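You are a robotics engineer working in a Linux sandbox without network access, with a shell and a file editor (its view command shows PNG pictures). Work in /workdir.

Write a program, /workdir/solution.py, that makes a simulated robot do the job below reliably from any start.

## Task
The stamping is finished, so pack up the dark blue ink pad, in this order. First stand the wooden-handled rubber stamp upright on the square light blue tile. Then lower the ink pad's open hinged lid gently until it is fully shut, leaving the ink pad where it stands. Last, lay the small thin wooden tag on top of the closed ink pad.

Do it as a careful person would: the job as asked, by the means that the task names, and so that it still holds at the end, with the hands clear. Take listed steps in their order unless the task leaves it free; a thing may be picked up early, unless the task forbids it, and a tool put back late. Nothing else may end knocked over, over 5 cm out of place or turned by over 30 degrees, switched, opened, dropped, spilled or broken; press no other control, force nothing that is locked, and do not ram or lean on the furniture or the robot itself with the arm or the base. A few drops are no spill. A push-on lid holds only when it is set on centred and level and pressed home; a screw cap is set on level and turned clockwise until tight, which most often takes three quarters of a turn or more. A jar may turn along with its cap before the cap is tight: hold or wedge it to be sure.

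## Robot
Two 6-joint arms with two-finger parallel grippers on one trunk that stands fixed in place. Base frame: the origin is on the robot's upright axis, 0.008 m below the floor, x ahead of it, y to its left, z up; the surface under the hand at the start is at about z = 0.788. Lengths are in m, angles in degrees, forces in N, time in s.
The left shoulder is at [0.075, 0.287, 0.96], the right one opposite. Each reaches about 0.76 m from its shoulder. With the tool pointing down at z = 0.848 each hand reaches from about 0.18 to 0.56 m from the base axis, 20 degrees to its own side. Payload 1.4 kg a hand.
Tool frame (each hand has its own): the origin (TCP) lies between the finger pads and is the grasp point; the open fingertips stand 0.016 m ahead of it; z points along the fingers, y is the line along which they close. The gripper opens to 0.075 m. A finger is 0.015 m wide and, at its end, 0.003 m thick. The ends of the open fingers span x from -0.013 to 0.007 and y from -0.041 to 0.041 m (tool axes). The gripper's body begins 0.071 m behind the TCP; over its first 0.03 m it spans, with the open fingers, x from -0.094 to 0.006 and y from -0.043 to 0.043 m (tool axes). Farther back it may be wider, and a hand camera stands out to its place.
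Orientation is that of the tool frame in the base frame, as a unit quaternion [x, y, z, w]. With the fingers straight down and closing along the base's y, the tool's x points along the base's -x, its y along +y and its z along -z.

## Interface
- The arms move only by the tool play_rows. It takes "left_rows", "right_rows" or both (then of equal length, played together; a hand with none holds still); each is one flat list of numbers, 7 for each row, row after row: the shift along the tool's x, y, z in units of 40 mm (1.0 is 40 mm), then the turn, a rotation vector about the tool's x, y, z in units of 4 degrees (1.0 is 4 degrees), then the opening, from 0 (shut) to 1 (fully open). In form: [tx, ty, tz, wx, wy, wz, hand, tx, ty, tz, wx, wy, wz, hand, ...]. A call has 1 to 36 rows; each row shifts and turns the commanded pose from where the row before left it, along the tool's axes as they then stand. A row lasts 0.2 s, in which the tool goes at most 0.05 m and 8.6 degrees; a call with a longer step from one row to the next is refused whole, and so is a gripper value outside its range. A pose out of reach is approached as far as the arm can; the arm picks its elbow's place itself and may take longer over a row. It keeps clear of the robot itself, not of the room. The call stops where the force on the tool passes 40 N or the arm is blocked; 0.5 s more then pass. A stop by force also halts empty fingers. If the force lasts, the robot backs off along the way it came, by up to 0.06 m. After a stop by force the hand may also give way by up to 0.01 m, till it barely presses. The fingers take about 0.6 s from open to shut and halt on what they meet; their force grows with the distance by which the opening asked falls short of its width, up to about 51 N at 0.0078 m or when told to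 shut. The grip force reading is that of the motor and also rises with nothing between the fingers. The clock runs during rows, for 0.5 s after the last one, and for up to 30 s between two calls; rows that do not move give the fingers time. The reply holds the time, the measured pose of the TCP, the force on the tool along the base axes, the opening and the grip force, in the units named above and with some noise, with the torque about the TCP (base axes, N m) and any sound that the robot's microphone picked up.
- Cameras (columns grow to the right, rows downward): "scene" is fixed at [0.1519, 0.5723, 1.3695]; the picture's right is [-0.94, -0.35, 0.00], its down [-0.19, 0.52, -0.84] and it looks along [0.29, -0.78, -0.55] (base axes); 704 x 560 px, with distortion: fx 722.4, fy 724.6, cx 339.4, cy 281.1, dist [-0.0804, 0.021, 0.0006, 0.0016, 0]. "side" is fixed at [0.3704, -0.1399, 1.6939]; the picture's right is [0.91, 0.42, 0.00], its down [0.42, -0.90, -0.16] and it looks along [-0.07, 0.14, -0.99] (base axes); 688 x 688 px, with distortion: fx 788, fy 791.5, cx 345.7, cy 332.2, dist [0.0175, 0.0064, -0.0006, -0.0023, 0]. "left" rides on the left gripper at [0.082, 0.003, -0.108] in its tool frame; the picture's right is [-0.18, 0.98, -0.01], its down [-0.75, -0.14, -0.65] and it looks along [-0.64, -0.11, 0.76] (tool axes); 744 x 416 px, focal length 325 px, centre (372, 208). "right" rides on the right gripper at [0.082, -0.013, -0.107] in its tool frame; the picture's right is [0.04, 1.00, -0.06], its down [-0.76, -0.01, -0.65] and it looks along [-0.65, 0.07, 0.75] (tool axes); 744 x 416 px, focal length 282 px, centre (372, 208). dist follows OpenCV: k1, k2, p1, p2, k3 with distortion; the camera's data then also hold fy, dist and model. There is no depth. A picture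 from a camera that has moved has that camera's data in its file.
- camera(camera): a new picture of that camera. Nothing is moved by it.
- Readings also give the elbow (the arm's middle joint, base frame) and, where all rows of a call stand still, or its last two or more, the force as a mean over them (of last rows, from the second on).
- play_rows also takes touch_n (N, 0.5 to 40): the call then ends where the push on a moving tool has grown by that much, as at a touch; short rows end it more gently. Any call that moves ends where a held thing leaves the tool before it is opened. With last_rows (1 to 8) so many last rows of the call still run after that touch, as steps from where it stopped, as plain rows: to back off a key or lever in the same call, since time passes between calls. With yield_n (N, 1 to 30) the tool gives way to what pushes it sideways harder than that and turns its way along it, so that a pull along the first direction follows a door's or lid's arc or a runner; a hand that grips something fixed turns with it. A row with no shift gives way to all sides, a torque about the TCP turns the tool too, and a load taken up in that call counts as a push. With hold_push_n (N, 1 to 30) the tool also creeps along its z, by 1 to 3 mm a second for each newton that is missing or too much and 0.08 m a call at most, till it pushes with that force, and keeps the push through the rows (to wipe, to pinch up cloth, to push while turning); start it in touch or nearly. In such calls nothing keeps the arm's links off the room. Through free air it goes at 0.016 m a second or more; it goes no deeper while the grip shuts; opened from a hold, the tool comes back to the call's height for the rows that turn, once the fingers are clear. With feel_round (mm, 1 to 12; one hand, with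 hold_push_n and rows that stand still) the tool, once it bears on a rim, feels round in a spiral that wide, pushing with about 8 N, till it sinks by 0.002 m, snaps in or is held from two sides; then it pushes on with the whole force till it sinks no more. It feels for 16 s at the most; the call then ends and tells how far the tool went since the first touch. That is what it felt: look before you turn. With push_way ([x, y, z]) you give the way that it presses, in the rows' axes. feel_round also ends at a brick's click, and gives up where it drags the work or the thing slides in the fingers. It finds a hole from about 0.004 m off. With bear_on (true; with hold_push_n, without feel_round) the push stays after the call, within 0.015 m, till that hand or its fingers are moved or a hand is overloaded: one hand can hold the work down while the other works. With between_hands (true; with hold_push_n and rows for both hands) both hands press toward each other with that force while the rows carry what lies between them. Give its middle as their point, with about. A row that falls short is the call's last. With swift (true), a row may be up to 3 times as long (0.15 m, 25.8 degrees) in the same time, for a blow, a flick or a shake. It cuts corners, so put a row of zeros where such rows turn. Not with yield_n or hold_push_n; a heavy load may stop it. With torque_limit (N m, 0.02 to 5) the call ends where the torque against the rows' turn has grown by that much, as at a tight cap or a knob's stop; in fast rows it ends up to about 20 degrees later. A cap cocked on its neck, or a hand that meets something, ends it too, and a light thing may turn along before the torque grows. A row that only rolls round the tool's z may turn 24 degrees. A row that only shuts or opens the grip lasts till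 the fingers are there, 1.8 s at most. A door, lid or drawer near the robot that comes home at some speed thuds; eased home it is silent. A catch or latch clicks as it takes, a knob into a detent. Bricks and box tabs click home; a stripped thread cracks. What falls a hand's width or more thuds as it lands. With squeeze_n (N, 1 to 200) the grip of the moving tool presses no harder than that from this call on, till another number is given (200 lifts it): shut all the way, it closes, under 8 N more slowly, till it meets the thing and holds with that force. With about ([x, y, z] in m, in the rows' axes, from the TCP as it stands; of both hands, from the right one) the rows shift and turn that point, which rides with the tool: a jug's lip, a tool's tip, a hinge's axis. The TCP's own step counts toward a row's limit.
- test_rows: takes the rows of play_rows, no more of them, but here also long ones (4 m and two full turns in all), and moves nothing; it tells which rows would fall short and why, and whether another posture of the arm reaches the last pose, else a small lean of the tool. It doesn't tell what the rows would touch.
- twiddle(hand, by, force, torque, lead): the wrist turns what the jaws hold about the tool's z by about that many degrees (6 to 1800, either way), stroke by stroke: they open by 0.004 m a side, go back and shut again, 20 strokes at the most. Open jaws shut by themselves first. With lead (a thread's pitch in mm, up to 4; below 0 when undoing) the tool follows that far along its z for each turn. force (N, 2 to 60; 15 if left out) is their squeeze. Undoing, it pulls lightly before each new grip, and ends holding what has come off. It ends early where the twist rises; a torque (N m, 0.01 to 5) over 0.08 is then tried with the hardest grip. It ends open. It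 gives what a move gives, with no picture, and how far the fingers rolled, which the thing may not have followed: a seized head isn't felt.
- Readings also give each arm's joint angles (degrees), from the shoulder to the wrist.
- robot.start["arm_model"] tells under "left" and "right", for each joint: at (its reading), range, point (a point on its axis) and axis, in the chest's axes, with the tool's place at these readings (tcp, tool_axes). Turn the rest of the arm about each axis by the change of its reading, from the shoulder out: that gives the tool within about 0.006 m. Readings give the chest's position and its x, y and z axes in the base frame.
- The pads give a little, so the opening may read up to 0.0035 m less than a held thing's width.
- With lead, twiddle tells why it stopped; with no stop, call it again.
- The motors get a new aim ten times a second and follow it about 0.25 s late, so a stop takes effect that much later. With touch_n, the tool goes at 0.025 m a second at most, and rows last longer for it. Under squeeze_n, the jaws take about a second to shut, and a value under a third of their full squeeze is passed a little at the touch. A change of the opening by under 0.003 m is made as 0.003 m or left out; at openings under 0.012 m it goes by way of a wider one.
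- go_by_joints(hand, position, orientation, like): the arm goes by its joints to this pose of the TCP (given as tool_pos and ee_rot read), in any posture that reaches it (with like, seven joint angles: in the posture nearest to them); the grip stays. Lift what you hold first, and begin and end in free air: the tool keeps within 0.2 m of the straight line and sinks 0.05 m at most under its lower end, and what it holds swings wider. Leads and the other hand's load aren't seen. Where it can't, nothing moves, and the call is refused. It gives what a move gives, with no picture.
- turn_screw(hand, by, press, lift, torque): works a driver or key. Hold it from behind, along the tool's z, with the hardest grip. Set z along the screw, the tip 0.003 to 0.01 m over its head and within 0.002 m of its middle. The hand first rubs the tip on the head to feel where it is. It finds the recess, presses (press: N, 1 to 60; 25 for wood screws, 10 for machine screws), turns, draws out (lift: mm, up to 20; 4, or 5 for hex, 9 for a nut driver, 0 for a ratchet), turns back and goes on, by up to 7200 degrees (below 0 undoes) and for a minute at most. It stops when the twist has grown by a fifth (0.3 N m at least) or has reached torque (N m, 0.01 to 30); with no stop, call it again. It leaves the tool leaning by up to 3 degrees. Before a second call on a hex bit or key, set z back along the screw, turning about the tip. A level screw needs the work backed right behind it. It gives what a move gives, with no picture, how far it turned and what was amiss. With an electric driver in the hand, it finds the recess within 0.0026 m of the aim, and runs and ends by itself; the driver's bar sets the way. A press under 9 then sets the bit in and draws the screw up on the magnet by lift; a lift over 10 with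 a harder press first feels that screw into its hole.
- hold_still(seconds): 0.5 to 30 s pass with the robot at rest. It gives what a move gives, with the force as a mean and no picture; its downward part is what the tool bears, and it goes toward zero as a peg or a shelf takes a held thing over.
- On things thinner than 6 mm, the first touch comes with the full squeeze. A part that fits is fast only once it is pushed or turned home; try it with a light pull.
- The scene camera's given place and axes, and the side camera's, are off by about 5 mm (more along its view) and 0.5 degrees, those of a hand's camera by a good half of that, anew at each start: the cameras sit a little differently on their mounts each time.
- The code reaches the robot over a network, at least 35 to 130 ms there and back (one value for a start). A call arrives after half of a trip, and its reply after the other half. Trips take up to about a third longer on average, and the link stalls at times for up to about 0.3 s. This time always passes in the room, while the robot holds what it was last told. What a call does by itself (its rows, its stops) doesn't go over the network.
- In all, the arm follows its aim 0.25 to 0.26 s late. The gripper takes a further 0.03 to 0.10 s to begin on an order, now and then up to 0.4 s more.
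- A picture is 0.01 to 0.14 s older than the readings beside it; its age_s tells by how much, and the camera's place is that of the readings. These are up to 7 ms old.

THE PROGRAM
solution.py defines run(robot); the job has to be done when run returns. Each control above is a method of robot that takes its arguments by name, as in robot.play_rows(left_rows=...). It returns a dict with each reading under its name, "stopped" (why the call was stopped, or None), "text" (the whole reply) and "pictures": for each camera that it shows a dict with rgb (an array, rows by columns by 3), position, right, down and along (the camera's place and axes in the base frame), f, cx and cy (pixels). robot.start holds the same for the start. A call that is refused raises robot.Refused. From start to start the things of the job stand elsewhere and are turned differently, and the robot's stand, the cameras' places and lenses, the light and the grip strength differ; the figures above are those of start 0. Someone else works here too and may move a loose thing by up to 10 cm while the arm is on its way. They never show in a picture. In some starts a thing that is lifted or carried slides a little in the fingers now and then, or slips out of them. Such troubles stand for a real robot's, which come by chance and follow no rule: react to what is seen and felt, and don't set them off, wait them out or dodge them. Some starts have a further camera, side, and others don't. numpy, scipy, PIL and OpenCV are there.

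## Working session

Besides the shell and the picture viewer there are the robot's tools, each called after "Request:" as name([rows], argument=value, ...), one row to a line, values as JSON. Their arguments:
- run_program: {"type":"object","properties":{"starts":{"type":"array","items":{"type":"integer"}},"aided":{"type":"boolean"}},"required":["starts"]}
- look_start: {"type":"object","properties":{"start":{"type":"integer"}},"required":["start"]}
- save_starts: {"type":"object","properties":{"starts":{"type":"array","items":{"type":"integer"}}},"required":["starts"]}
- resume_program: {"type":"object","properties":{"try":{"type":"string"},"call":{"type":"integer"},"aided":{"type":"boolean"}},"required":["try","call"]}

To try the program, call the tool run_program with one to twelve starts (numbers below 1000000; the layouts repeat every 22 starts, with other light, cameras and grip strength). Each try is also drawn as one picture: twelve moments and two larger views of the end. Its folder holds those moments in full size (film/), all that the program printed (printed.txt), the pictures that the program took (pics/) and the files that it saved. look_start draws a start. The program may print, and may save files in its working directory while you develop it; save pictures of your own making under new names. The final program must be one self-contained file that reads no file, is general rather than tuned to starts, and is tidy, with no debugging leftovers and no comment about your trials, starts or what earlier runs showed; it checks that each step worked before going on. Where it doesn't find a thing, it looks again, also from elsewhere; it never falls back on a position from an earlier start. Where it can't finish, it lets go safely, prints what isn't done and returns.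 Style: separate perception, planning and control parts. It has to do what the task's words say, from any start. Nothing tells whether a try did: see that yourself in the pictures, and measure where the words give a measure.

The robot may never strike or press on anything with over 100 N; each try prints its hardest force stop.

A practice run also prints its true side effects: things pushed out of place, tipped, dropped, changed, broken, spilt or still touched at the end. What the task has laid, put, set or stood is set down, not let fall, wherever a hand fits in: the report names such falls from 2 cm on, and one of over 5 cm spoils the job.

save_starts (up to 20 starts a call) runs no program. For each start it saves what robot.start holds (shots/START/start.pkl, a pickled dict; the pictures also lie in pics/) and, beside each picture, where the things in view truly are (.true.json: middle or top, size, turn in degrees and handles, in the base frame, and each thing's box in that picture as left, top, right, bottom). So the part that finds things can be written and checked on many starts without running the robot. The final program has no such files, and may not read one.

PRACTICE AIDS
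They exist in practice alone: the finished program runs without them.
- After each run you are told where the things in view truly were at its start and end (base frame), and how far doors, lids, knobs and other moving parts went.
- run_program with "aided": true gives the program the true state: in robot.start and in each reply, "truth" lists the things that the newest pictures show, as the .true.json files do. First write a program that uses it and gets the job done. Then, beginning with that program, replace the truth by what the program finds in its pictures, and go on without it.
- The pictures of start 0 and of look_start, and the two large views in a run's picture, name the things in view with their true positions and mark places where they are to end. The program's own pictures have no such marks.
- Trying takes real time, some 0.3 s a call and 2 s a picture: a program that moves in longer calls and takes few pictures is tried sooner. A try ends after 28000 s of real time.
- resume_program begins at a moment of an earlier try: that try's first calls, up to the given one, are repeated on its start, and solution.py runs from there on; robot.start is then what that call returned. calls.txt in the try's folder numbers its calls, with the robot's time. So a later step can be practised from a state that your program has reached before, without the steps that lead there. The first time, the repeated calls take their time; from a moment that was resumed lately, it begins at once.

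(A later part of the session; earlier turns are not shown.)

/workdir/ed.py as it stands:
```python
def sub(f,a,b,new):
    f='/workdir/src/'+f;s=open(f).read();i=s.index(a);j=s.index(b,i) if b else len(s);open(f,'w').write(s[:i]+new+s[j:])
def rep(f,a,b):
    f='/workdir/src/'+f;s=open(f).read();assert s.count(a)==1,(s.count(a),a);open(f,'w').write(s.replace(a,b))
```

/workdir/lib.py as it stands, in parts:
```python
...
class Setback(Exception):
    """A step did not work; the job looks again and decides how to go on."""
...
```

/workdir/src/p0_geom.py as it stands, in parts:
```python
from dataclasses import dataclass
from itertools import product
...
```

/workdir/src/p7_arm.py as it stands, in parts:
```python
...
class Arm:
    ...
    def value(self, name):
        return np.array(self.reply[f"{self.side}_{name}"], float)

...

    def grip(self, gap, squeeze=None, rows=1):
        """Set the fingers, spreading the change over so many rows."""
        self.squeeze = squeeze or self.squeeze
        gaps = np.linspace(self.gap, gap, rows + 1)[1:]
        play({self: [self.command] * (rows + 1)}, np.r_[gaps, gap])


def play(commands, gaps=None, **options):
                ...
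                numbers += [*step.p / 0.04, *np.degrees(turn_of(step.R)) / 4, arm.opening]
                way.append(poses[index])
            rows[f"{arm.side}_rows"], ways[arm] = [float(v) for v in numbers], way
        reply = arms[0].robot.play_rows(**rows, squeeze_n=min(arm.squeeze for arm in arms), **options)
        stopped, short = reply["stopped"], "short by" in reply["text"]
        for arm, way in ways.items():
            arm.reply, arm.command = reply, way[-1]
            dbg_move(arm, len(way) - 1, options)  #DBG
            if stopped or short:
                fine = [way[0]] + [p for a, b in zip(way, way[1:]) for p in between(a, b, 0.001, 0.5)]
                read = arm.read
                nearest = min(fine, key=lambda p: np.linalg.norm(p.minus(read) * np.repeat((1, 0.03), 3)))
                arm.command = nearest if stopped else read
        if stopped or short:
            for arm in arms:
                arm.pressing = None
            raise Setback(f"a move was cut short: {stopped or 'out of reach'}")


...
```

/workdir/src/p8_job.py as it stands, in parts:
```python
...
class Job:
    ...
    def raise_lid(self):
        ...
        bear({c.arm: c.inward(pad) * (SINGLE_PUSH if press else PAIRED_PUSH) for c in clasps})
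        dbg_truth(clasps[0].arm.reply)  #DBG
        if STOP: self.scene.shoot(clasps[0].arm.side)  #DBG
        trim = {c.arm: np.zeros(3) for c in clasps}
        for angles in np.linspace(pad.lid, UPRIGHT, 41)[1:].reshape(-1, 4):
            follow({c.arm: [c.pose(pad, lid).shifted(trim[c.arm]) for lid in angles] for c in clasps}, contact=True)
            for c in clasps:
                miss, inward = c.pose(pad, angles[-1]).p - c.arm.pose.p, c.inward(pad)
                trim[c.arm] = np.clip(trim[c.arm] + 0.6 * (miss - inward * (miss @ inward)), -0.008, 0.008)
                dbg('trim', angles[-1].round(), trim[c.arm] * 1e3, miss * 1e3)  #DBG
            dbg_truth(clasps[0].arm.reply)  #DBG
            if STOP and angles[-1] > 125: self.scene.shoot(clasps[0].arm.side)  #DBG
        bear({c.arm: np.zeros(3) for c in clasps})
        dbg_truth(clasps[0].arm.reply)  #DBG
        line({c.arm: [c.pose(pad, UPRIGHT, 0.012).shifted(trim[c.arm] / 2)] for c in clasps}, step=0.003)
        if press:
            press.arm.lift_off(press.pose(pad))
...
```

```bash
cd /workdir && cat src/p6_lid.py src/p2b_find.py src/p3_hand.py
```

```text
# =============================================================================
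# Planning: working the lid
# =============================================================================

UPRIGHT, ON_CATCH = 84.0, 3.0
PAIRED_PUSH, SINGLE_PUSH, STEADYING_PUSH = 1.6, 4.5, 20.0


@dataclass
class Press:
    """Shut fingertips bear down on a spot, given in the pad's frame."""

    arm: object
    R: np.ndarray
    spot: tuple
    gap = 0.0

    def pose(self, pad):
        return tips_at(pad.pose @ np.multiply(self.spot, pad.size), self.R)

    def waiting(self, pad):
        return backed(self.pose(pad), 0.02, 0.02)


def best_press(space, pad, arms, spots):
    """The best press on one of these spots, which are mirrored for the right arm, and its cost."""
    options = []
    for arm, yaw, tilt, roll, (x, y, z) in product(arms, (0, 25, -25), range(5, 62, 8), (0, 45, -45, 85, -85), spots):
        press = Press(arm, aimed(arm.bearing(pad.foot) + yaw, tilt, roll), (x, arm.sign * y, z))
        cost = tilt / 50 + (abs(yaw) + abs(roll)) / 150 + 10 * np.hypot(x - spots[0][0], y)
        options.append((cost + strain(arm, [press.pose(pad), press.waiting(pad)]), press))
    cost, press = cheapest(options, lambda p: space.crowding([p.pose(pad), p.waiting(pad)], 0.0))
    dbg('press %.2f' % cost, press and (press.arm.side, press.R[:, 2] * 100, press.R[:, 1] * 100, press.spot))  #DBG
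    return cost, press


def plan_press(scene, arms):
    """A press on the lid's top, near its lip."""
    pad = scene[Pad]
    height = Pad.TOP + 0.058 * np.radians(np.clip(pad.lid, 0, 5))
    _, press = best_press(Space(scene, Pad, Tag), pad, arms, [(-0.021, y, height) for y in (0, 0.02)])
    if press is None:
        raise Setback("no hand reaches the lid's top")
    return press


@dataclass
class Clasp:
    """A fingertip's corner bears on the lid's side wall, so far from the hinge, and lifts it by friction."""

    arm: object
    radius: float
    R: np.ndarray
    gap: float

    def inward(self, pad):
        return -self.arm.sign * pad.pose.R[:, 1]

    def pose(self, pad, lid, clear=0.0):
        wall = pad.lid_frame(lid) @ (-self.radius, self.arm.sign * Pad.WIDTH / 2 * pad.size, 0.005)
        tips, inward = fingertips(self.gap) @ self.R.T, self.inward(pad)
        tips = tips[tips[:, 2] < tips[:, 2].min() + 0.015]
        touching = tips[np.argmax(tips @ inward)]
        off_table = max(0.0, touching[2] - tips[:, 2].min() - 0.003)
        return Pose(wall - touching - inward * clear + UP * off_table, self.R)

    def waiting(self, pad):
        return self.pose(pad, pad.lid, 0.012).shifted(UP * 0.02)

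    def sweep(self, pad):
        return [self.pose(pad, lid, 0.005) for lid in (pad.lid, 130, UPRIGHT)]


def best_clasp(space, pad, arm, radius):
    """The best clasp at this radius and its cost; parted fingers let the hand lie flatter and reach farther."""
    bearing, options = arm.bearing(pad.pose @ (0.06, arm.sign * Pad.WIDTH / 2, 0)), []
    stances = [*product((35, 43, 50, 55, 59), (35, 50, 65), [0.0]), *product((55, 62, 68, 73), (90, 100), [0.07])]
    for yaw, (tilt, roll, gap) in product((-10, 0, 10, 20, 30), stances):
        clasp = Clasp(arm, radius, aimed(bearing - arm.sign * yaw, tilt, -arm.sign * roll), gap)
        x, y, z = clasp.inward(pad) @ clasp.R
        pointed = min(x, 1.0 if gap else abs(y), z - 0.17 * abs(y) - 0.1)
        overhang = 0.0 if gap else (HAND_SKIN @ (x, y, z)).max()
        if pointed > 0.2 and overhang < 0.04:
            cost = 0.07 / radius + 10 * max(0.0, 0.4 - pointed) + 40 * max(0.0, overhang - 0.025)
            options.append((cost + 4 * strain(arm, [clasp.pose(pad, pad.lid, -0.008)]), clasp))
    return cheapest(options, lambda c: space.crowding(c.sweep(pad), c.gap))


def plan_raising(scene, arms, steadied):
    """Clasps that raise a flat lid, and the press that steadies the base if there is only one.

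    Two clasps that face each other are preferred, as they keep the fingers off the ink.
    """
    pad, space = scene[Pad], Space(scene, Pad)
    choices = [[best_clasp(space, pad, arm, radius) for radius in (0.052, 0.042, 0.032, 0.022)] for arm in arms]
    plans = [(first_cost + second_cost, [a, b], None) for (first_cost, a), (second_cost, b) in zip(*choices) if not steadied]
    standing = pad.lid_frame(UPRIGHT) @ (Pad.solids[-1].surface(0.007) * pad.size)
    for own, other in zip(choices, arms[::-1]):
        cost, clasp = min(own, key=lambda choice: choice[0])
        if clasp:
            left_free = Space(scene, Pad, also=[standing] + [pose @ skin(clasp.gap) for pose in clasp.sweep(pad)])
            further, press = best_press(left_free, pad, [other], [(x, y, Pad.FELT) for x in (0.005, -0.015) for y in (0, 0.025)])
            plans.append((cost + further + 2.0, [clasp], press))
    cost, clasps, press = min(plans, key=lambda plan: plan[0], default=(np.inf, None, None))
    dbg('clasps', [['%.1f' % c[0] for c in h] for h in choices], ['%.1f' % p[0] for p in plans], np.isfinite(cost) and [(c.arm.side, c.radius, c.gap, c.R[:, 2] * 100, c.R[:, 0] * 100, round(c.arm.room(c.pose(pad, pad.lid, -0.008)) * 1e3)) for c in clasps])  #DBG
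    if not np.isfinite(cost):
        raise Setback("the hands cannot reach the lid's sides")
    return clasps, press


@dataclass
class Fork:
    """Open fingers lie loosely on both sides of the lid's lip: one tips it over, the other bears it down."""

    arm: object
    first_tilt: float
    last_tilt: float
    roll: float
    swing: float
    aside: float

    def place(self, pad, lid):
        """The tool's pose and opening when the lid has come down to this angle."""
        tilt = np.interp(lid, (25, 75), (self.last_tilt, self.first_tilt))
        overlap = np.interp(lid, (ON_CATCH, 12, 25), (0.001, 0.007, 0.011))
        below = np.interp(lid, (45, 62, 90), (0.0, 0.006, 0.009))
        above = np.interp(lid, (30, 62), (0.012, 0.002)) + 0.006 * ramp(lid, pad.lid - 8, pad.lid)
        R = aimed(pad.yaw, tilt, self.roll)
        up, along = R[:, 1] * np.sign(R[2, 1]), R[:, 2]
        sin, cos = np.sin(np.radians(lid + tilt - 90)), np.cos(np.radians(lid + tilt - 90))
        depth = Pad.LID_DEPTH * sin + overlap / cos if sin > 0 else overlap
        high = above + (Pad.LID_DEPTH * cos if sin > 0 else (Pad.LID_DEPTH - depth * sin) / cos)
        low = min(0.0, (0.005 - depth * sin) / cos) - below
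        lip = pad.lid_frame(lid) @ (-Pad.LID_LENGTH * pad.size, self.aside, 0)
        R = turn(up * np.radians(self.swing)) @ R
        tip = max((R @ (x, 0, TIP) for x in TIP_X), key=lambda corner: corner @ along)
        return Pose(lip + up * (high + low) / 2 + along * (depth + 0.001) - tip, R), high - low

    def waiting(self, pad):
        return backed(self.place(pad, pad.lid)[0], 0.045, 0.0)


def plan_fork(scene, arms):
    pad, space, options = scene[Pad], Space(scene, Pad), []
    for arm, first, last, roll, swing, aside in product(arms, range(20, 71, 8), (62, 66), (90, -90), (-15, 0, 10, 20, 30), (0, 0.028, -0.028)):
        cost = first / 50 + (last - 62) / 20 + 0.1 * (roll < 0) + abs(swing - 10) / 50 + 8 * abs(aside)
        options.append((cost, Fork(arm, first, last, arm.sign * roll, -arm.sign * swing, aside)))

    def further(fork):
        poses = [fork.waiting(pad)] + [fork.place(pad, lid)[0] for lid in np.linspace(pad.lid, ON_CATCH, 5)]
        cost = strain(fork.arm, poses)
        return cost + space.crowding(poses + [backed(poses[-1], 0.015, 0.0)], 0.022) if np.isfinite(cost) else cost

    cost, fork = cheapest(options, further)
    dbg('fork %.2f' % cost, fork and (fork.arm.side, *list(vars(fork).values())[1:]))  #DBG
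    if fork is None:
        raise Setback("no hand reaches the lid's lip")
    return fork
def likely_spots(kind, views, z, count):
    """The places on the table over which the views agree best on the kind's colour."""
    cell, spots = 0.004, []
    for levels, radius in kind.BLOBS:
        total, seen = 0.0, 0.5
        for level in levels:
            grid = level_grid(*WORK_AREA, z + level, cell)
            for view in views:
                pixels = view.project(grid)
                shown = view.shows(pixels)
                total, seen = total + kind.likeness(*view.tints(pixels)) * shown, seen + shown
        near, far = [cv2.GaussianBlur((total / seen).astype(np.float32), (0, 0), k * radius / cell) for k in (1, 2.5)]
        score = near - 0.7 * far
        peaks = (score == cv2.dilate(score, np.ones((9, 9), np.uint8))) & (score > 0.06)
        spots += zip(score[peaks], grid[peaks][:, :2])
    kept = []
    for _, spot in sorted(spots, key=lambda s: -s[0]):
        if all(np.linalg.norm(spot - other) > 0.015 for other in kept):
            kept.append(spot)
    return kept[:count]


def contrast(thing, views, others, shifts, depth):
    """For each shift of the thing: by how much its colour is stronger just inside its outline than outside."""
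    total, weight = np.zeros(len(shifts)), 0.3
    for view in views:
        local, link, _, normals = outline(thing, view, others, spacing=8.0)
        if len(local) < 6:
            continue
        pixels = view.project(thing.placed(local, link) + shifts[:, None])
        step = normals * depth * view.focal[0] / np.linalg.norm(thing.foot - view.pose.p)
        inside, outside = [np.mean([thing.likeness(*view.tints(pixels + step * k * side)) for k in (0.4, 1)], (0, 2)) for side in (-1, 1)]
        share = min(1.0, len(local) / 20)
        total, weight = total + share * (inside - outside), weight + share
    return total / weight


def confirmed(thing, views, others, freedom=None, pivot=None):
    """The thing fitted to the views, or None where they do not show it there."""
    thing = fit_outline(thing, views, others, freedom, pivot)
    if thing.support < thing.LEAST_SUPPORT or abs(thing.size - 1) > 0.13:
        return None
    thing.colour = contrast(thing, views, others, np.zeros((1, 3)), 0.004)[0]
    return thing if thing.colour > 0.2 else None


def search(kind, views, others, ground, hints=()):
    """Look for a thing of this kind at the hints, then all over the table; ground gives the height that bears it at a place."""
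    shifts = level_grid((-0.021, -0.021), (0.022, 0.022), 0.0, 0.006).reshape(-1, 3)
    best = None
    for spot in [hint[:2] for hint in hints] + likely_spots(kind, views, ground(np.zeros(3)), 7):
        guesses = []
        for guess in kind.postures():
            guess.state[:3] += np.r_[spot - guess.middle[:2], ground(np.r_[spot, 0])]
            scores = contrast(guess, views, others, shifts, 0.008)
            guess.state[:3] += shifts[np.argmax(scores)]
            guesses.append((scores.max(), guess))
        guesses.sort(key=lambda g: -g[0])
        for score, guess in guesses[:3]:
            found = confirmed(guess, views, others) if score > 0.12 else None
            if found and (best is None or found.support + found.colour > best.support + best.colour):
                best = found
        if best and best.support > min(0.9, kind.LEAST_SUPPORT + 0.25):
            break
    return best


class Table:
    """The table top's extent, from spots of it that several cameras have matched."""

    def __init__(self, spots):
        spots = spots[:, :2]
        spots = spots[cKDTree(spots).query(spots, 8)[0][:, -1] < 0.03]
        self.edges = ConvexHull(np.vstack([spots, spots + (0.5, 0)])).equations

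    def depth(self, points):
        """How far inside its edges the points lie."""
        return -(points[..., :2] @ self.edges[:, :2].T + self.edges[:, 2]).max(-1)


def find_clutter(views, things, table, z):
    """Points that fill whatever else stands on the table: columns that all views show in a colour unlike the table's."""
    grid = level_grid(*WORK_AREA, z, 0.007)
    heights = np.arange(0.01, 0.14, 0.01)
    total, seen = np.zeros((2, len(heights)) + grid.shape[:2], np.float32)
    for view in views:
        unknown = view.free.copy()
        for corners in (c for thing in things for c in thing.corners()):
            blot(view, unknown, corners, 3)
        for k, height in enumerate(heights):
            pixels = view.project(grid + UP * height)
            blue, green, light = view.tints(pixels)
            shown = view.shows(pixels, mask=unknown)
            total[k] += shown * ramp(np.hypot(blue, 1.5 * green) - 0.2 * light, 0.12, 0.26)
            seen[k] += shown
    odd = gaussian_filter(total, 0.8) / (gaussian_filter(seen, 0.8) + 0.3)
    gain = np.cumsum(odd - 0.68, 0)
    tops = np.where((gain.max(0) > 0.1) & (gain[1] > -0.2), heights[gain.argmax(0)], 0).astype(np.float32)
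    tops = cv2.medianBlur(tops, 5)
    _, labels, blobs, _ = cv2.connectedComponentsWithStats((tops > 0.035).astype(np.uint8))
    tops[blobs[labels, cv2.CC_STAT_AREA] < 12] = 0
    tops[table.depth(grid) < 0.03] = 0
    return np.vstack([grid[tops > max(height - 0.005, 0.035)] + UP * height for height in heights])
# =============================================================================
# Perception: the robot's own hand
# =============================================================================

FULL_GAP = 0.075
TIP = 0.016
TIP_X = (-0.004, 0.007)


def hand_pieces(gap):
    """Corners of the hand's convex pieces in the tool frame: six of the fingers, then body, motor, bracket, camera."""
    def section(z, x_low, x_high, thick, side):
        return [(x, side * (gap / 2 + y), z) for x in (x_low, x_high) for y in (0, thick)]

    def block(x, y, z):
        return [(a, b, c) for a in x for b in (-y, y) for c in z]

    pieces = []
    for side in (-1, 1):
        pieces.append(section(TIP, *TIP_X, 0.0035, side) + section(-0.010, -0.028, 0.007, 0.008, side))
        pieces.append(section(-0.010, -0.028, 0.007, 0.008, side) + section(-0.048, -0.062, 0.007, 0.024, side))
        pieces.append(section(-0.026, -0.044, -0.04, 0.010, side) + section(-0.041, -0.094, -0.04, 0.022, side)
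                      + section(-0.058, -0.094, 0.007, 0.026, side))
    pieces.append(block((-0.094, 0.008), 0.044, (-0.062, -0.10)))
    pieces.append(block((-0.09, -0.012), 0.033, (-0.10, -0.20)))
    pieces.append(block((-0.02, 0.08), 0.008, (-0.127, -0.143)))
    pieces.append(block((0.068, 0.097), 0.022, (-0.118, -0.15)))
    return [np.array(p) for p in pieces]


def finger_edges(gap):
    """Points on the edges of the open fingers as their camera sees them, with tangents and outward ways."""
    z = np.arange(-0.029, 0.0131, 0.0015)
    back = np.interp(z, (-0.030, -0.008, 0.008, 0.014), (-0.0435, -0.0295, -0.0194, -0.0138))
    thick = np.interp(z, (-0.030, -0.010, 0.0, 0.014), (0.0147, 0.0063, 0.0045, 0.0020))
    inner, end, one = gap / 2 + 0.0016, np.linspace(0.0007, 0.002, 8), np.ones_like(z)
    lines = []
    for side in (-1, 1):
        lines.append((np.c_[back, side * inner * one, z], (0, -side, 0)))
        lines.append((np.c_[0.0066 * one, side * (inner + thick), z], (0, side, 0)))
        lines.append((np.c_[0.0066 * one[:8], side * (inner + end), 0.0170 * one[:8]], (0, 0, 1)))
    return (np.vstack([p for p, _ in lines]), unit(np.vstack([np.gradient(p, axis=0) for p, _ in lines])),
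            np.vstack([np.tile(way, (len(p), 1)) for p, way in lines]))


def fit_mount(views, mount, gap):
    """The camera's pose in the tool frame, corrected so that the fingers lie where the pictures show them."""
    points, tangents, outward = finger_edges(gap)
    doubt = np.repeat((0.003, 0.005), 3)
    lens, x = views[0], np.zeros(6)
    for reach in (16, 12, 8, 5, 3, 3):
        pose = mount.nudged(x * doubt)
        pixels = lens.project(points, pose)
        normals = unit((lens.project(points + tangents * 1e-4, pose) - pixels) @ np.array([[0, -1], [1, 0]]))
        normals *= np.sign(((lens.project(points + outward * 1e-4, pose) - pixels) * normals).sum(1))[:, None]
        edges = [find_edges(v, pixels, normals, reach, lambda rgb: -np.log(rgb.mean(-1) + 10), 0.15, False) for v in views]

        def misfit(x):
            moved = ((lens.project(points, mount.nudged(x * doubt)) - pixels) * normals).sum(1)
            return np.concatenate([(moved - offset)[clear] for offset, clear in edges])

        x = robust_fit(misfit, x, reach / 6, 1.0, 4)
    return mount.nudged(x * doubt) if (np.abs(misfit(x)) < 1).sum() > 0.6 * len(points) else mount


def blot(view, mask, corners, margin):
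    """Clear the mask where the hull of these corners, widened by margin pixels, lies in the view."""
    ahead = corners[(corners - view.pose.p) @ view.pose.R[:, 2] > 0.015]
    if len(ahead) >= 3:
        hull = cv2.convexHull(np.clip(view.project(ahead), -8000, 8000).round().astype(np.int32))
        cv2.fillConvexPoly(mask, hull, 0)
        cv2.polylines(mask, [hull], True, 0, 2 * margin + 1)


def hide_arm(view, arm):
    """Mark the pixels in which the view shows this arm."""
    tool, own = arm.pose, view.name == arm.side
    pieces = hand_pieces(arm.gap)
    for piece in pieces[:6] + [pieces[6] + (0, 0, 0.012)] + pieces[6:8] if own else pieces:
        blot(view, view.free, tool @ piece, 5)
    if not own:
        joints = arm.chain.skeleton(arm.angles)
        cube = np.array([(x, y, z) for x in (-1, 1) for y in (-1, 1) for z in (-1, 1)])
        for a, b in zip(joints, joints[1:]):
            blot(view, view.free, np.vstack([a + cube * 0.038, b + cube * 0.038]), 2)
```

```bash
cd /workdir && cat src/p2_shapes.py; cat b.sh build.py s2.py
```

```text
# =============================================================================
# Perception: shapes of the things and fitting them to outlines
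# =============================================================================

BLUE, WOOD = 1, -1


class Solid:
    """A convex piece of a thing, in the frame of its link."""

    def __init__(self, points, link=0):
        hull = ConvexHull(points)
        self.points = np.asarray(points, float)[hull.vertices]
        self.faces = np.unique(hull.equations.round(6), axis=0)
        self.triangles = np.asarray(points, float)[hull.simplices]
        self.link = link

    def surface(self, spacing):
        """Its corners and points spread over its faces."""
        shares = np.array([(a, b, 16 - a - b) for a in range(17) for b in range(17 - a)]) / 16
        points = np.vstack([self.points, *(shares @ self.triangles)])
        first = np.unique(np.round(points / spacing).astype(int), axis=0, return_index=True)[1]
        return points[np.union1d(first, np.arange(len(self.points)))]

    def entry(self, origin, directions, margin):
        """How far along each ray it enters the solid; inf where it misses."""
        slope = directions @ self.faces[:, :3].T
        gap = margin - (self.faces[:, :3] @ origin + self.faces[:, 3])
        t = gap / np.where(np.abs(slope) < 1e-9, 1e-9, slope)
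        enter = np.where(slope < 0, t, -np.inf).max(1)
        leave = np.where(slope >= 0, t, np.inf).min(1)
        return np.where((enter < leave) & (leave > 0), enter, np.inf)


def ring(length, width, z, radius=0.0, x=0.0):
    """Corners of a level rectangle, rounded by radius."""
    arcs = np.radians(np.linspace(0, 90, 4 if radius else 1))
    return [(x + sx * (length / 2 - radius + radius * np.cos(a)), sy * (width / 2 - radius + radius * np.sin(a)), z)
            for sx in (-1, 1) for sy in (-1, 1) for a in arcs]


def slab(length, width, low, high):
    return Solid(ring(length, width, low) + ring(length, width, high))


def turned(profile):
    arcs = np.radians(np.arange(0, 360, 22.5))
    return Solid([(r * np.cos(a), r * np.sin(a), z) for r, z in profile for a in arcs])


class Thing:
    """A thing's state: foot x, y, z, yaw, two leans, size factor and lid angle (radians).

    RESTING and HELD are how freely each of these may vary; BLOBS are the heights and the radius at which its colour shows.
    """

    X, Y, Z, YAW, ROLL, PITCH, SIZE, LID = range(8)
    RESTING = (0.03, 0.03, 0, 0.5, 0, 0, 0.02, 0)
    HELD = (0.001, 0.001, 0.002, 0.05, 0.05, 0.05, 0, 0)
    LEAST_SUPPORT = 0.7

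    def __init__(self, foot, yaw=0.0, size=1.0, lid=0.0, lean=(0.0, 0.0)):
        self.state = np.r_[foot, np.radians([yaw, *lean]), size, np.radians(lid)]
        self.support = self.colour = 0.0

    @property
    def foot(self):
        return self.state[:3].copy()

    @property
    def yaw(self):
        return float(np.degrees(self.state[self.YAW]))

    @property
    def size(self):
        return float(self.state[self.SIZE])

    @property
    def pose(self):
        return self.links(self.state)[0]

    def copy(self):
        twin = type(self)(self.foot)
        twin.state, twin.support = self.state.copy(), self.support
        return twin

    def put(self, pose):
        self.state[:3] = pose.p
        self.state[3:6] = Rotation.from_matrix(pose.R).as_euler("ZXY")
        return self

    def links(self, state):
        return [Pose(state[:3], turn((0, 0, state[3])) @ turn((state[4], 0, 0)) @ turn((0, state[5], 0)))]

    def placed(self, points, link, state=None):
        state = self.state if state is None else state
        frames = self.links(state)
        if np.isscalar(link):
            return frames[link] @ (points * state[self.SIZE])
        return np.choose(link[:, None], [f @ (points * state[self.SIZE]) for f in frames])

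    @property
    def middle(self):
        corners = np.vstack(self.corners())
        return (corners.min(0) + corners.max(0)) / 2

    @property
    def lean(self):
        return float(np.degrees(np.arccos(np.clip(self.pose.R[2, 2], -1, 1))))

    def covers(self, point, length, width):
        """Whether the point lies over a rectangle of this size round the thing's foot."""
        return bool((np.abs(self.pose.inv() @ point)[:2] < np.array([length, width]) * self.size / 2).all())

    @staticmethod
    def likeness(blue, green, light):
        """0 to 1: how much a colour is like the thing's; wood unless a kind says otherwise."""
        return ramp(1.5 * green - blue, 0.12, 0.32) * ramp(green, -0.14, -0.06) * ramp(green, 0.36, 0.26)

    def surface(self):
        return np.vstack([self.placed(s.surface(0.007), s.link) for s in self.solids])

    def corners(self):
        return [self.placed(s.points, s.link) for s in self.solids]

    def entry(self, origin, directions, margin=0.0, skip=None):
        frames = self.links(self.state)
        nearest = np.full(len(directions), np.inf)
        for solid in self.solids:
            if solid is not skip:
                f = frames[solid.link]
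                nearest = np.minimum(nearest, solid.entry((f.inv() @ origin) / self.size, directions @ f.R / self.size, margin))
        return nearest


class Tag(Thing):
    name, hue = "tag", WOOD
    LENGTH, WIDTH, THICK = 0.080, 0.050, 0.003
    solids = [slab(LENGTH, WIDTH, 0.001, THICK)]
    BLOBS = (((THICK,), 0.016),)

    @classmethod
    def postures(cls):
        return [cls((0, 0, 0), yaw) for yaw in range(0, 180, 15)]


class Tile(Thing):
    name, hue = "tile", BLUE
    SIDE, THICK = 0.072, 0.0058
    RESTING = (0.03, 0.03, 0, 0.5, 0, 0, 0.05, 0)
    LEAST_SUPPORT = 0.45
    solids = [slab(SIDE, SIDE, 0.0005, THICK)]
    BLOBS = (((THICK,), 0.02),)

    @classmethod
    def postures(cls):
        return [cls((0, 0, 0), yaw) for yaw in range(0, 90, 15)]

    @staticmethod
    def likeness(blue, green, light):
        return ramp(blue, 0.06, 0.26) * ramp(green, -0.11, -0.06) * ramp(light, -0.8, -0.5)


class Stamp(Thing):
    """Its block is long along y."""

    name, hue = "stamp", WOOD
    LENGTH, WIDTH, BLOCK, KNOB, KNOB_RADIUS, HEIGHT = 0.058, 0.0255, 0.0175, 0.0555, 0.0134, 0.069
    solids = [slab(WIDTH, LENGTH, 0.004, BLOCK),
              turned([(0.0068, BLOCK), (0.0068, 0.038)]),
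              turned([(0.0068, 0.038), (0.0128, 0.051), (0.0134, 0.056), (0.0115, 0.062), (0.009, 0.0665), (0.003, HEIGHT)])]
    BLOBS = (((0.012, 0.024, 0.04, 0.052, 0.06), 0.008), ((0.012, 0.022), 0.012))

    @classmethod
    def postures(cls):
        """Upright, or lying on its block's long side."""
        return ([cls((0, 0, 0), yaw) for yaw in range(0, 180, 20)]
                + [cls((0, 0, cls.WIDTH / 2), yaw, lean=(0, 90)) for yaw in range(0, 360, 20)])


class Pad(Thing):
    """Its x points to the hinge; the lid's frame lies on the hinge, level when shut."""

    name, hue = "ink pad", BLUE
    DEPTH, WIDTH, FELT, TOP = 0.070, 0.109, 0.0137, 0.0157
    HINGE = np.array([0.0366, 0.0, 0.008])
    LID_LENGTH, LID_DEPTH = 0.0716, 0.0077
    RESTING = (0.03, 0.03, 0, 0.5, 0, 0, 0.02, 1.0)
    solids = [slab(DEPTH, WIDTH, 0.0, 0.0078), slab(0.063, 0.101, 0.007, FELT),
              Solid(ring(DEPTH, WIDTH, 0.0003, 0.0096, -HINGE[0]) + ring(DEPTH, WIDTH, 0.0057, 0.0096, -HINGE[0])
                    + ring(DEPTH - 0.004, WIDTH - 0.004, LID_DEPTH, 0.0076, -HINGE[0]), link=1)]
    BLOBS = (((0.008,), 0.03), ((0.008,), 0.055))

    @classmethod
    def postures(cls):
        return [cls((0, 0, 0), yaw, lid=lid) for lid in (2, 90, 180) for yaw in range(-75, 76, 15)]

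    @staticmethod
    def likeness(blue, green, light):
        return ramp(blue, 0.15, 0.35) * ramp(green, -0.02, -0.08)

    @property
    def lid(self):
        return float(np.degrees(self.state[self.LID]))

    @lid.setter
    def lid(self, degrees):
        self.state[self.LID] = np.radians(degrees)

    def links(self, state):
        base = super().links(state)[0]
        return [base, base @ Pose(self.HINGE * state[self.SIZE], turn((0, state[self.LID], 0)))]

    def lid_frame(self, degrees):
        return self.pose @ Pose(self.HINGE * self.size, about("y", degrees))


def outline(thing, view, others=(), spacing=3.0):
    """Points of the thing's visible outline: in link frames, their links, pixels and outward normals."""
    found = []
    for solid, corners in zip(thing.solids, thing.corners()):
        if ((corners - view.pose.p) @ view.pose.R[:, 2]).min() < 0.01:
            continue
        flat = view.project(corners)
        first = cv2.convexHull(flat.astype(np.float32), returnPoints=False).ravel()
        second = np.roll(first, -1)
        sides = flat[second] - flat[first]
        ends = np.r_[0, np.cumsum(np.linalg.norm(sides, axis=1))]
        along = np.arange(spacing / 2, ends[-1], max(spacing, ends[-1] / 160))
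        side = np.searchsorted(ends, along) - 1
        share = ((along - ends[side]) / np.diff(ends)[side])[:, None]
        local = solid.points[first[side]] * (1 - share) + solid.points[second[side]] * share
        world = thing.placed(local, solid.link)
        pixels = view.project(world)
        normals = unit(sides[side] @ np.array([[0, -1], [1, 0]]))
        normals *= np.sign(((pixels - flat.mean(0)) * normals).sum(1))[:, None]
        rays = world - view.pose.p
        keep = view.shows(pixels, 4) & np.isinf(thing.entry(view.pose.p, rays, 0.0005, solid))
        for other in others:
            entry = other.entry(view.pose.p, rays, 0.001)
            keep &= np.isinf(entry) if other.hue == thing.hue else entry > 0.985
        found.append((local[keep], np.full(keep.sum(), solid.link), pixels[keep], normals[keep]))
    if not found:
        return np.zeros((0, 3)), np.zeros(0, int), np.zeros((0, 2)), np.zeros((0, 2))
    return [np.concatenate(part) for part in zip(*found)]


def blueness(rgb):
    return np.log((rgb[..., 2] + 12) / (rgb[..., 0] + 12))


def find_edges(view, pixels, normals, reach, feature, least, off_robot=True):
    """Offsets along the normals at which the feature falls off, and which of them are clear."""
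    step, side = 0.5, 7
    offsets = np.arange(-np.ceil(reach) - side * step, np.ceil(reach) + side * step + 0.01, step)
    probes = pixels[:, None] + normals[:, None] * offsets[None, :, None]
    across = normals[:, None, ::-1] * [1, -1]
    rgb = sum(view.colours(probes + across * k) for k in (-1, 0, 1)) / 3
    total = np.cumsum(feature(rgb), 1)
    drop = (2 * total[:, side:-side] - total[:, :-2 * side] - total[:, 2 * side:]) / side
    if off_robot:
        drop *= view.shows(probes[:, side:-side], 3)
    best = np.argmax(drop * (1 - 0.3 * (offsets[side:-side] / np.ceil(reach)) ** 2), 1)
    rows = np.arange(len(pixels))
    clear = drop[rows, best] > least
    best += side
    contrast = unit(rgb[rows, best - 5] - rgb[rows, best + 5])
    slope = -gaussian_filter1d((rgb * contrast[:, None]).sum(-1), 1.0, axis=1, order=1)
    near = np.abs(np.arange(len(offsets))[None] - best[:, None]) <= 3
    best = np.argmax(np.where(near, slope, -np.inf), 1)
    fine = np.clip(peak_offset(slope[rows, best - 1], slope[rows, best], slope[rows, best + 1]), -1, 1)
    return offsets[best] + fine * step, clear


def fit_outline(thing, views, others=(), freedom=None, pivot=None):
    """A copy of the thing moved onto its edges in the views; support is the share of outline that fits.

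    A held thing turns about the pivot, where the fingers have it.
    """
    thing = thing.copy()
    thing.support = 0.0
    doubt = np.array(thing.RESTING if freedom is None else freedom, float)
    loose = np.flatnonzero(doubt)
    guess = thing.state.copy()

    def state_of(x):
        state = guess.copy()
        state[loose] += x * doubt[loose]
        if pivot is not None:
            state[:3] += pivot - guess[:3] - thing.links(state)[0].R @ (thing.links(guess)[0].inv() @ pivot)
        return state

    for reach in (0.012, 0.008, 0.005, 0.003, 0.002):
        edges, expected = [], 0
        for view in views:
            local, link, pixels, normals = outline(thing, view, others)
            if len(pixels) < 6:
                continue
            scale = view.focal[0] / np.linalg.norm(thing.foot - view.pose.p)
            offset, clear = find_edges(view, pixels, normals, np.clip(reach * scale, 2.5, 40), lambda rgb: thing.hue * blueness(rgb), 0.05)
            targets = pixels + normals * offset[:, None]
            edges.append((view, local[clear], link[clear], targets[clear], normals[clear] / max(1.0, 0.0008 * scale)))
            expected += len(pixels)
        if sum(len(e[1]) for e in edges) < 12:
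            thing.support = 0.0
            return thing

        def misfit(x):
            state = state_of(x)
            return np.concatenate([((v.project(thing.placed(local, link, state)) - target) * normals).sum(1)
                                   for v, local, link, target, normals in edges])

        x = robust_fit(misfit, (thing.state - guess)[loose] / doubt[loose], max(0.7, reach * 250), 0.3, 4)
        thing.state = state_of(x)
        thing.support = float((np.abs(misfit(x)) < 1.5).sum() / expected)
        thing.res = misfit(x)  #DBG
    return thing
#!/bin/bash
cd /workdir; python3 build.py; cp lib.py solution.py; python3 -c "import lib"
import glob,sys,re
def source(pat='p*',dbg=True):
    parts=[open(f).read().rstrip()+'\n' for f in sorted(glob.glob(f'/workdir/src/{pat}.py'))]
    s='\n\n'.join(parts)
    if not dbg: s=''.join(l for l in s.splitlines(True) if '#DBG' not in l)
    return s
if __name__=='__main__':
    open('/workdir/lib.py','w').write(source())
    a=sys.argv[1:]
    if a and a[0]=='final': open('/workdir/solution.py','w').write(source(dbg=False))
    elif a: open('/workdir/solution.py','w').write(source()+''.join('\n\n'+open(f).read() for f in a))
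import sys,re,glob
# condensed log: s2.py run [level] [step filter]
d=sorted(glob.glob('/workdir/runs/*'+sys.argv[1]))[-1];lev=int(sys.argv[2]) if sys.argv[2:] else 0;flt=sys.argv[3] if sys.argv[3:] else ''
last={};on=not flt;out=[]
for l in open(d+'/dbg.txt'):
    l=re.sub(r'\s+',' ',l.replace('array','').replace('np.float64','')).strip().replace('[ ','[').replace(', ',' ').replace('([','[').replace('])',']').replace("'",'')
    if l.startswith('===='):
        on=flt in l
        if on and 'withdraw' not in l: out.append('\n'+l)
    elif not on: continue
    elif l.startswith('TRUE'):
        ch=[p.strip() for p in l[4:].split('|') if p.strip() and last.get(p.split()[0])!=p.strip()]
        for p in ch: last[p.split()[0]]=p
        if ch and lev>0: out.append('{'+re.sub(r'lid \[.*?\]','lid',' '.join(ch)).replace('[0.','[.').replace(' 0.',' .')+'}')
    elif l.startswith('t '):
        if lev>1: out.append('\n'+re.sub(r' lag \[.*?\]','',l))
        elif re.search('heard|short|stop',l): out.append('<'+l.split()[2]+' '+l.split('gap')[1]+'>')
    elif l.startswith('miss'):
        if lev>1: out.append(l[:l.index(']')+1])
    elif l.startswith('look'):
        if lev>1: out.append(l)
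        elif 'False' in l: out.append('NOREG')
        elif lev>0 and max(abs(float(x)) for x in l[l.index('[')+1:-1].split()[:3])>2.5: out.append('look['+' '.join(l[l.index('[')+1:-1].split()[:3])+']')
    elif lev>0 or re.match('SETB|transfer|fork|clasps|press|refit.*None|search.*None',l): out.append(l)
print(d.split('/')[-1],' '.join(out))
```

```bash
cd /workdir && cat src/p0b_chain.py; cat ed.py rp.py; ls runs | tail -20
```

```text
def cross(a, b):
    return np.array([a[1] * b[2] - a[2] * b[1], a[2] * b[0] - a[0] * b[2], a[0] * b[1] - a[1] * b[0]])


def angle_about(axis, a, b):
    """Signed angle that turns a onto b, both seen along the axis."""
    return np.arctan2(axis @ cross(a, b), a @ b - (a @ axis) * (b @ axis))


class Chain:
    """One arm: a yaw joint, three parallel pitch joints, then a wrist of two crossing axes."""

    USED = [0, 1, 3, 4, 5, 6]

    def __init__(self, model, chest):
        self.at = np.radians(model["at"])[self.USED]
        self.range = np.radians(model["range"])[self.USED]
        self.points = chest @ np.array(model["point"])[self.USED]
        self.axes = unit(np.array(model["axis"])[self.USED] @ chest.R.T)
        self.tool = chest @ Pose(model["tcp"], Rotation.from_matrix(np.transpose(model["tool_axes"])).as_matrix())
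        self.wrist = self.points[5] + self.axes[5] * ((self.points[4] - self.points[5]) @ self.axes[5])
        self.upper, self.fore = np.diff(self.points[1:4], axis=0)
        self.bones = np.linalg.norm([self.upper, self.fore], axis=1)
        self.straight = self.at[2] - angle_about(self.axes[1], self.upper, self.fore)

    def motions(self, angles):
        total, each = Pose(), []
        for point, axis, change in zip(self.points, self.axes, angles - self.at):
            R = turn(axis * change)
            total = total @ Pose(point - R @ point, R)
            each.append(total)
        return each

    def forward(self, angles):
        return self.motions(angles)[-1] @ self.tool

    def skeleton(self, angles):
        """Shoulder, elbow, first wrist joint and wrist centre."""
        m = self.motions(angles)
        return np.array([m[1] @ self.points[1], m[2] @ self.points[2], m[3] @ self.points[3], m[5] @ self.wrist])

    def inverse(self, pose):
        """Joint angles for a tool pose, and the length by which the arm could still stretch."""
        yaw_axis, pitch, _, _, bend, roll = self.axes
        motion = pose @ self.tool.inv()
        wrist = motion @ self.wrist - self.points[0]
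        yaw = angle_about(yaw_axis, self.wrist - self.points[0], wrist)
        back = turn(-yaw * yaw_axis)
        pointing = back @ motion.R @ roll
        sideways = np.arcsin(np.clip(pitch @ pointing, -1, 1)) - np.arcsin(pitch @ roll)
        sideways *= np.sign(pitch @ cross(bend, roll))
        tilt = angle_about(pitch, roll, pointing)
        spin = angle_about(roll, bend, turn(-sideways * bend) @ turn(-tilt * pitch) @ back @ motion.R @ bend)
        span = back @ wrist + self.points[0] + turn(tilt * pitch) @ (self.points[3] - self.wrist) - self.points[1]
        stretch = self.bones.sum() - np.linalg.norm(span)
        elbow, ahead = self.triangle(stretch)
        elbow += self.straight - self.at[2]
        shoulder = angle_about(pitch, self.upper, span) - ahead
        return self.at + [yaw, shoulder, elbow, tilt - shoulder - elbow, sideways, spin], stretch

    def triangle(self, stretch):
        """The elbow's bend and the angle from the upper arm to the wrist, with this stretch left."""
        a, b = self.bones
        elbow = np.arccos(np.clip(((a + b - stretch) ** 2 - a * a - b * b) / (2 * a * b), -1, 1))
        return elbow, np.arctan2(b * np.sin(elbow), a + b * np.cos(elbow))

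    def stretch(self, angles):
        a, b = self.bones
        return a + b - np.sqrt(a * a + b * b + 2 * a * b * np.cos(angles[2] - self.straight))

    def restretched(self, angles, stretch):
        """The angles with the wrist drawn along its line to the shoulder till this stretch is left."""
        elbow, ahead = np.subtract(self.triangle(stretch), self.triangle(self.stretch(angles)))
        return angles + [0, -ahead, elbow, ahead - elbow, 0, 0]

    def outward(self, angles):
        """The direction from the shoulder to the wrist."""
        yaw, shoulder = (angles - self.at)[:2]
        return turn(self.axes[0] * yaw) @ turn(self.axes[1] * (shoulder + self.triangle(self.stretch(angles))[1])) @ unit(self.upper)

    def torques(self, angles, point, force):
        """Joint torques with which a point of the hand pushes with this force."""
        return np.array([(m.R @ axis) @ cross(point - m @ on_axis, force)
                         for m, axis, on_axis in zip(self.motions(angles), self.axes, self.points)])

    def within(self, angles):
        """The angles kept off the joints' ends and off the stretched elbow."""
        if self.stretch(angles) < 0.0006:
            angles = self.restretched(angles, 0.0006)
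        return np.clip(angles, self.range[:, 0] + 0.005, self.range[:, 1] - 0.005)

    def room(self, angles):
        """Room to the nearest joint limit as a length: a degree counts as 1.5 mm."""
        return np.degrees(np.minimum(angles - self.range[:, 0], self.range[:, 1] - angles).min()) * 0.0015


class ReadingError:
    """Kalman filter for where the tool truly is: joint offsets, a tool shift and a nudge in the room.

    The nudge's outward part belongs to the arm, and so it fades as the elbow straightens.
    """

    FADE = 0.002

    def __init__(self, chain):
        self.chain = chain
        self.x = np.zeros(16)
        self.spread = np.diag(np.r_[np.radians((0.7, 0.5, 0.7, 3, 3, 3)), [0.002] * 3, [0.01] * 3, [0.004] * 4] ** 2)
        self.last = chain.at

    def true(self, angles, x=None):
        x = self.x if x is None else x
        shift, read = x[9:12] @ self.chain.outward(angles) + x[15], self.chain.stretch(angles)
        half = (read - shift - self.FADE) / 2
        stretch = half + np.sqrt(half ** 2 + read * self.FADE)
        pose = (self.chain.forward(angles + x[:6]) @ Pose(x[6:9])).nudged(x[9:15])
        return pose.shifted(self.chain.outward(angles) * (read - stretch - shift))

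    def angles(self, pose):
        """Joint readings at which the tool truly has this pose, and the room left to the arm's limits (m)."""
        x = self.x
        angles, stretch = self.chain.inverse(pose.nudged(-x[9:15]) @ Pose(-x[6:9]))
        shift = x[9:12] @ self.chain.outward(angles) + x[15]
        angles = angles - x[:6]
        stretch = (self.chain.stretch(angles) if stretch > 0.001 else stretch) - shift
        read = stretch + shift * max(stretch, 0) / (max(stretch, 0) + self.FADE)
        angles = self.chain.restretched(angles, read)
        return angles, min(stretch, max(read, stretch + shift) + 0.003, self.chain.room(angles))

    def learn(self, angles, seen):
        moved = min(1.0, 0.3 + np.abs(angles - self.last).max() / 0.3)
        wander = 0.003 if min(self.chain.stretch(angles), self.chain.stretch(self.last)) < 0.02 else 0.0012
        self.spread[9:15, 9:15] += np.diag(np.repeat((wander, 0.003), 3) ** 2) * moved
        self.last = angles
        prior = self.x
        for _ in range(2):
            expected = self.true(angles)
            slope = np.column_stack([self.true(angles, self.x + e * 1e-4).minus(expected) / 1e-4 for e in np.eye(16)])
            gain = self.spread @ slope.T @ np.linalg.inv(slope @ self.spread @ slope.T + np.diag(np.repeat((0.0004, 0.002), 3) ** 2))
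            self.x = prior + gain @ (seen.minus(expected) + slope @ (self.x - prior))
        self.spread -= gain @ slope @ self.spread
def sub(f,a,b,new):
    f='/workdir/src/'+f;s=open(f).read();i=s.index(a);j=s.index(b,i) if b else len(s);open(f,'w').write(s[:i]+new+s[j:])
def rep(f,a,b):
    f='/workdir/src/'+f;s=open(f).read();assert s.count(a)==1,(s.count(a),a);open(f,'w').write(s.replace(a,b))
import pickle,glob,numpy as np
from PIL import Image
def load(d):
    L=[];f=open(d+'/log.pkl','rb')
    while 1:
        try: L.append(pickle.load(f))
        except EOFError: break
    files={n:sorted(glob.glob(f'{d}/pics/*_{n}.png')) for n in('scene','side','left','right')}
    for n,r in L:
        for k,p in r['pictures'].items():
            p['file']=files[k].pop(0);p['rgb']=np.array(Image.open(p['file']).convert('RGB'))
    return L
class Fake:
    class Refused(Exception): pass
    def __init__(s,d): s.L=load(d);s.start=s.L[0][1];s.i=0
    def __getattr__(s,n):
        def call(**k):
            s.i+=1;assert s.L[s.i][0]==n,(s.i,n,s.L[s.i][0]);return s.L[s.i][1]
        return call
013_start7
013_start8
014_start9
015_start13
015_start19
015_start21
015_start7
016_start7
017_start21
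018_start21
019_start7
020_start21
021_start7
022_start21
023_start7
024_start7
025_start7
026_start7
027_start7
028_start7
```

```bash
cd /workdir && cat > /tmp/e.py <<'EOF'
import sys; sys.path.insert(0,'/workdir')
from ed import *
rep('p6_lid.py','1.6, 4.5, 20.0','1.6, 4.0, 15.0')
sub('p7_arm.py','            if stopped or short:\n                fine','            raise Setback(f"a move was cut','''        if stopped or short:
            for arm in arms:
                arm.relax()
''')
rep('p7_arm.py','''    def grip(self, gap''','''    def relax(self):
        """Make the place where the tool has stopped the commanded one."""
        self.command, self.pressing, self.push = self.read, None, np.zeros(3)
        self.reply = self.robot.go_by_joints(hand=self.side, position=self.value("tool_pos").tolist(),
                                             orientation=self.value("ee_rot").tolist(), like=self.value("joint angles").tolist())

    def grip(self, gap''')
rep('p7_arm.py','''        if stopped or short:
            for arm in arms:
                arm.relax()
''','''        if stopped or short:
            for arm in arms:
                with suppress(arm.robot.Refused):
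                    arm.relax()
''')
rep('p0_geom.py','from dataclasses','from contextlib import suppress\nfrom dataclasses')
rep('p8_job.py','-0.008, 0.008)','-0.01, 0.01)')
EOF
python3 /tmp/e.py && sed -n '/^def play/,/^def follow/p' src/p7_arm.py && ./b.sh
```

```text
def play(commands, gaps=None, **options):
    """Send each arm's commanded poses as rows, in step with each other."""
    arms, steps = list(commands), []
    last = [arm.command for arm in arms]
    for index, goals in enumerate(zip(*commands.values())):
        count = max(len(between(a, b, 0.045, 8.0)) for a, b in zip(last, goals))
        opening = None if gaps is None else float(np.clip(gaps[min(index, len(gaps) - 1)] / FULL_GAP, 0, 1))
        steps += [([a.nudged(b.minus(a) * k / count) for a, b in zip(last, goals)], opening) for k in range(1, count + 1)]
        last = goals
    for first in range(0, len(steps), 36):
        rows, ways = {}, {}
        for index, arm in enumerate(arms):
            numbers, way = [], [arm.command]
            for poses, opening in steps[first:first + 36]:
                arm.opening = arm.opening if opening is None else opening
                step = way[-1].inv() @ poses[index]
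                numbers += [*step.p / 0.04, *np.degrees(turn_of(step.R)) / 4, arm.opening]
                way.append(poses[index])
            rows[f"{arm.side}_rows"], ways[arm] = [float(v) for v in numbers], way
        reply = arms[0].robot.play_rows(**rows, squeeze_n=min(arm.squeeze for arm in arms), **options)
        stopped, short = reply["stopped"], "short by" in reply["text"]
        for arm, way in ways.items():
            arm.reply, arm.command = reply, way[-1]
            dbg_move(arm, len(way) - 1, options)  #DBG
        if stopped or short:
            for arm in arms:
                with suppress(arm.robot.Refused):
                    arm.relax()
            raise Setback(f"a move was cut short: {stopped or 'out of reach'}")


def follow(poses, gaps=None, contact=False, **options):
```

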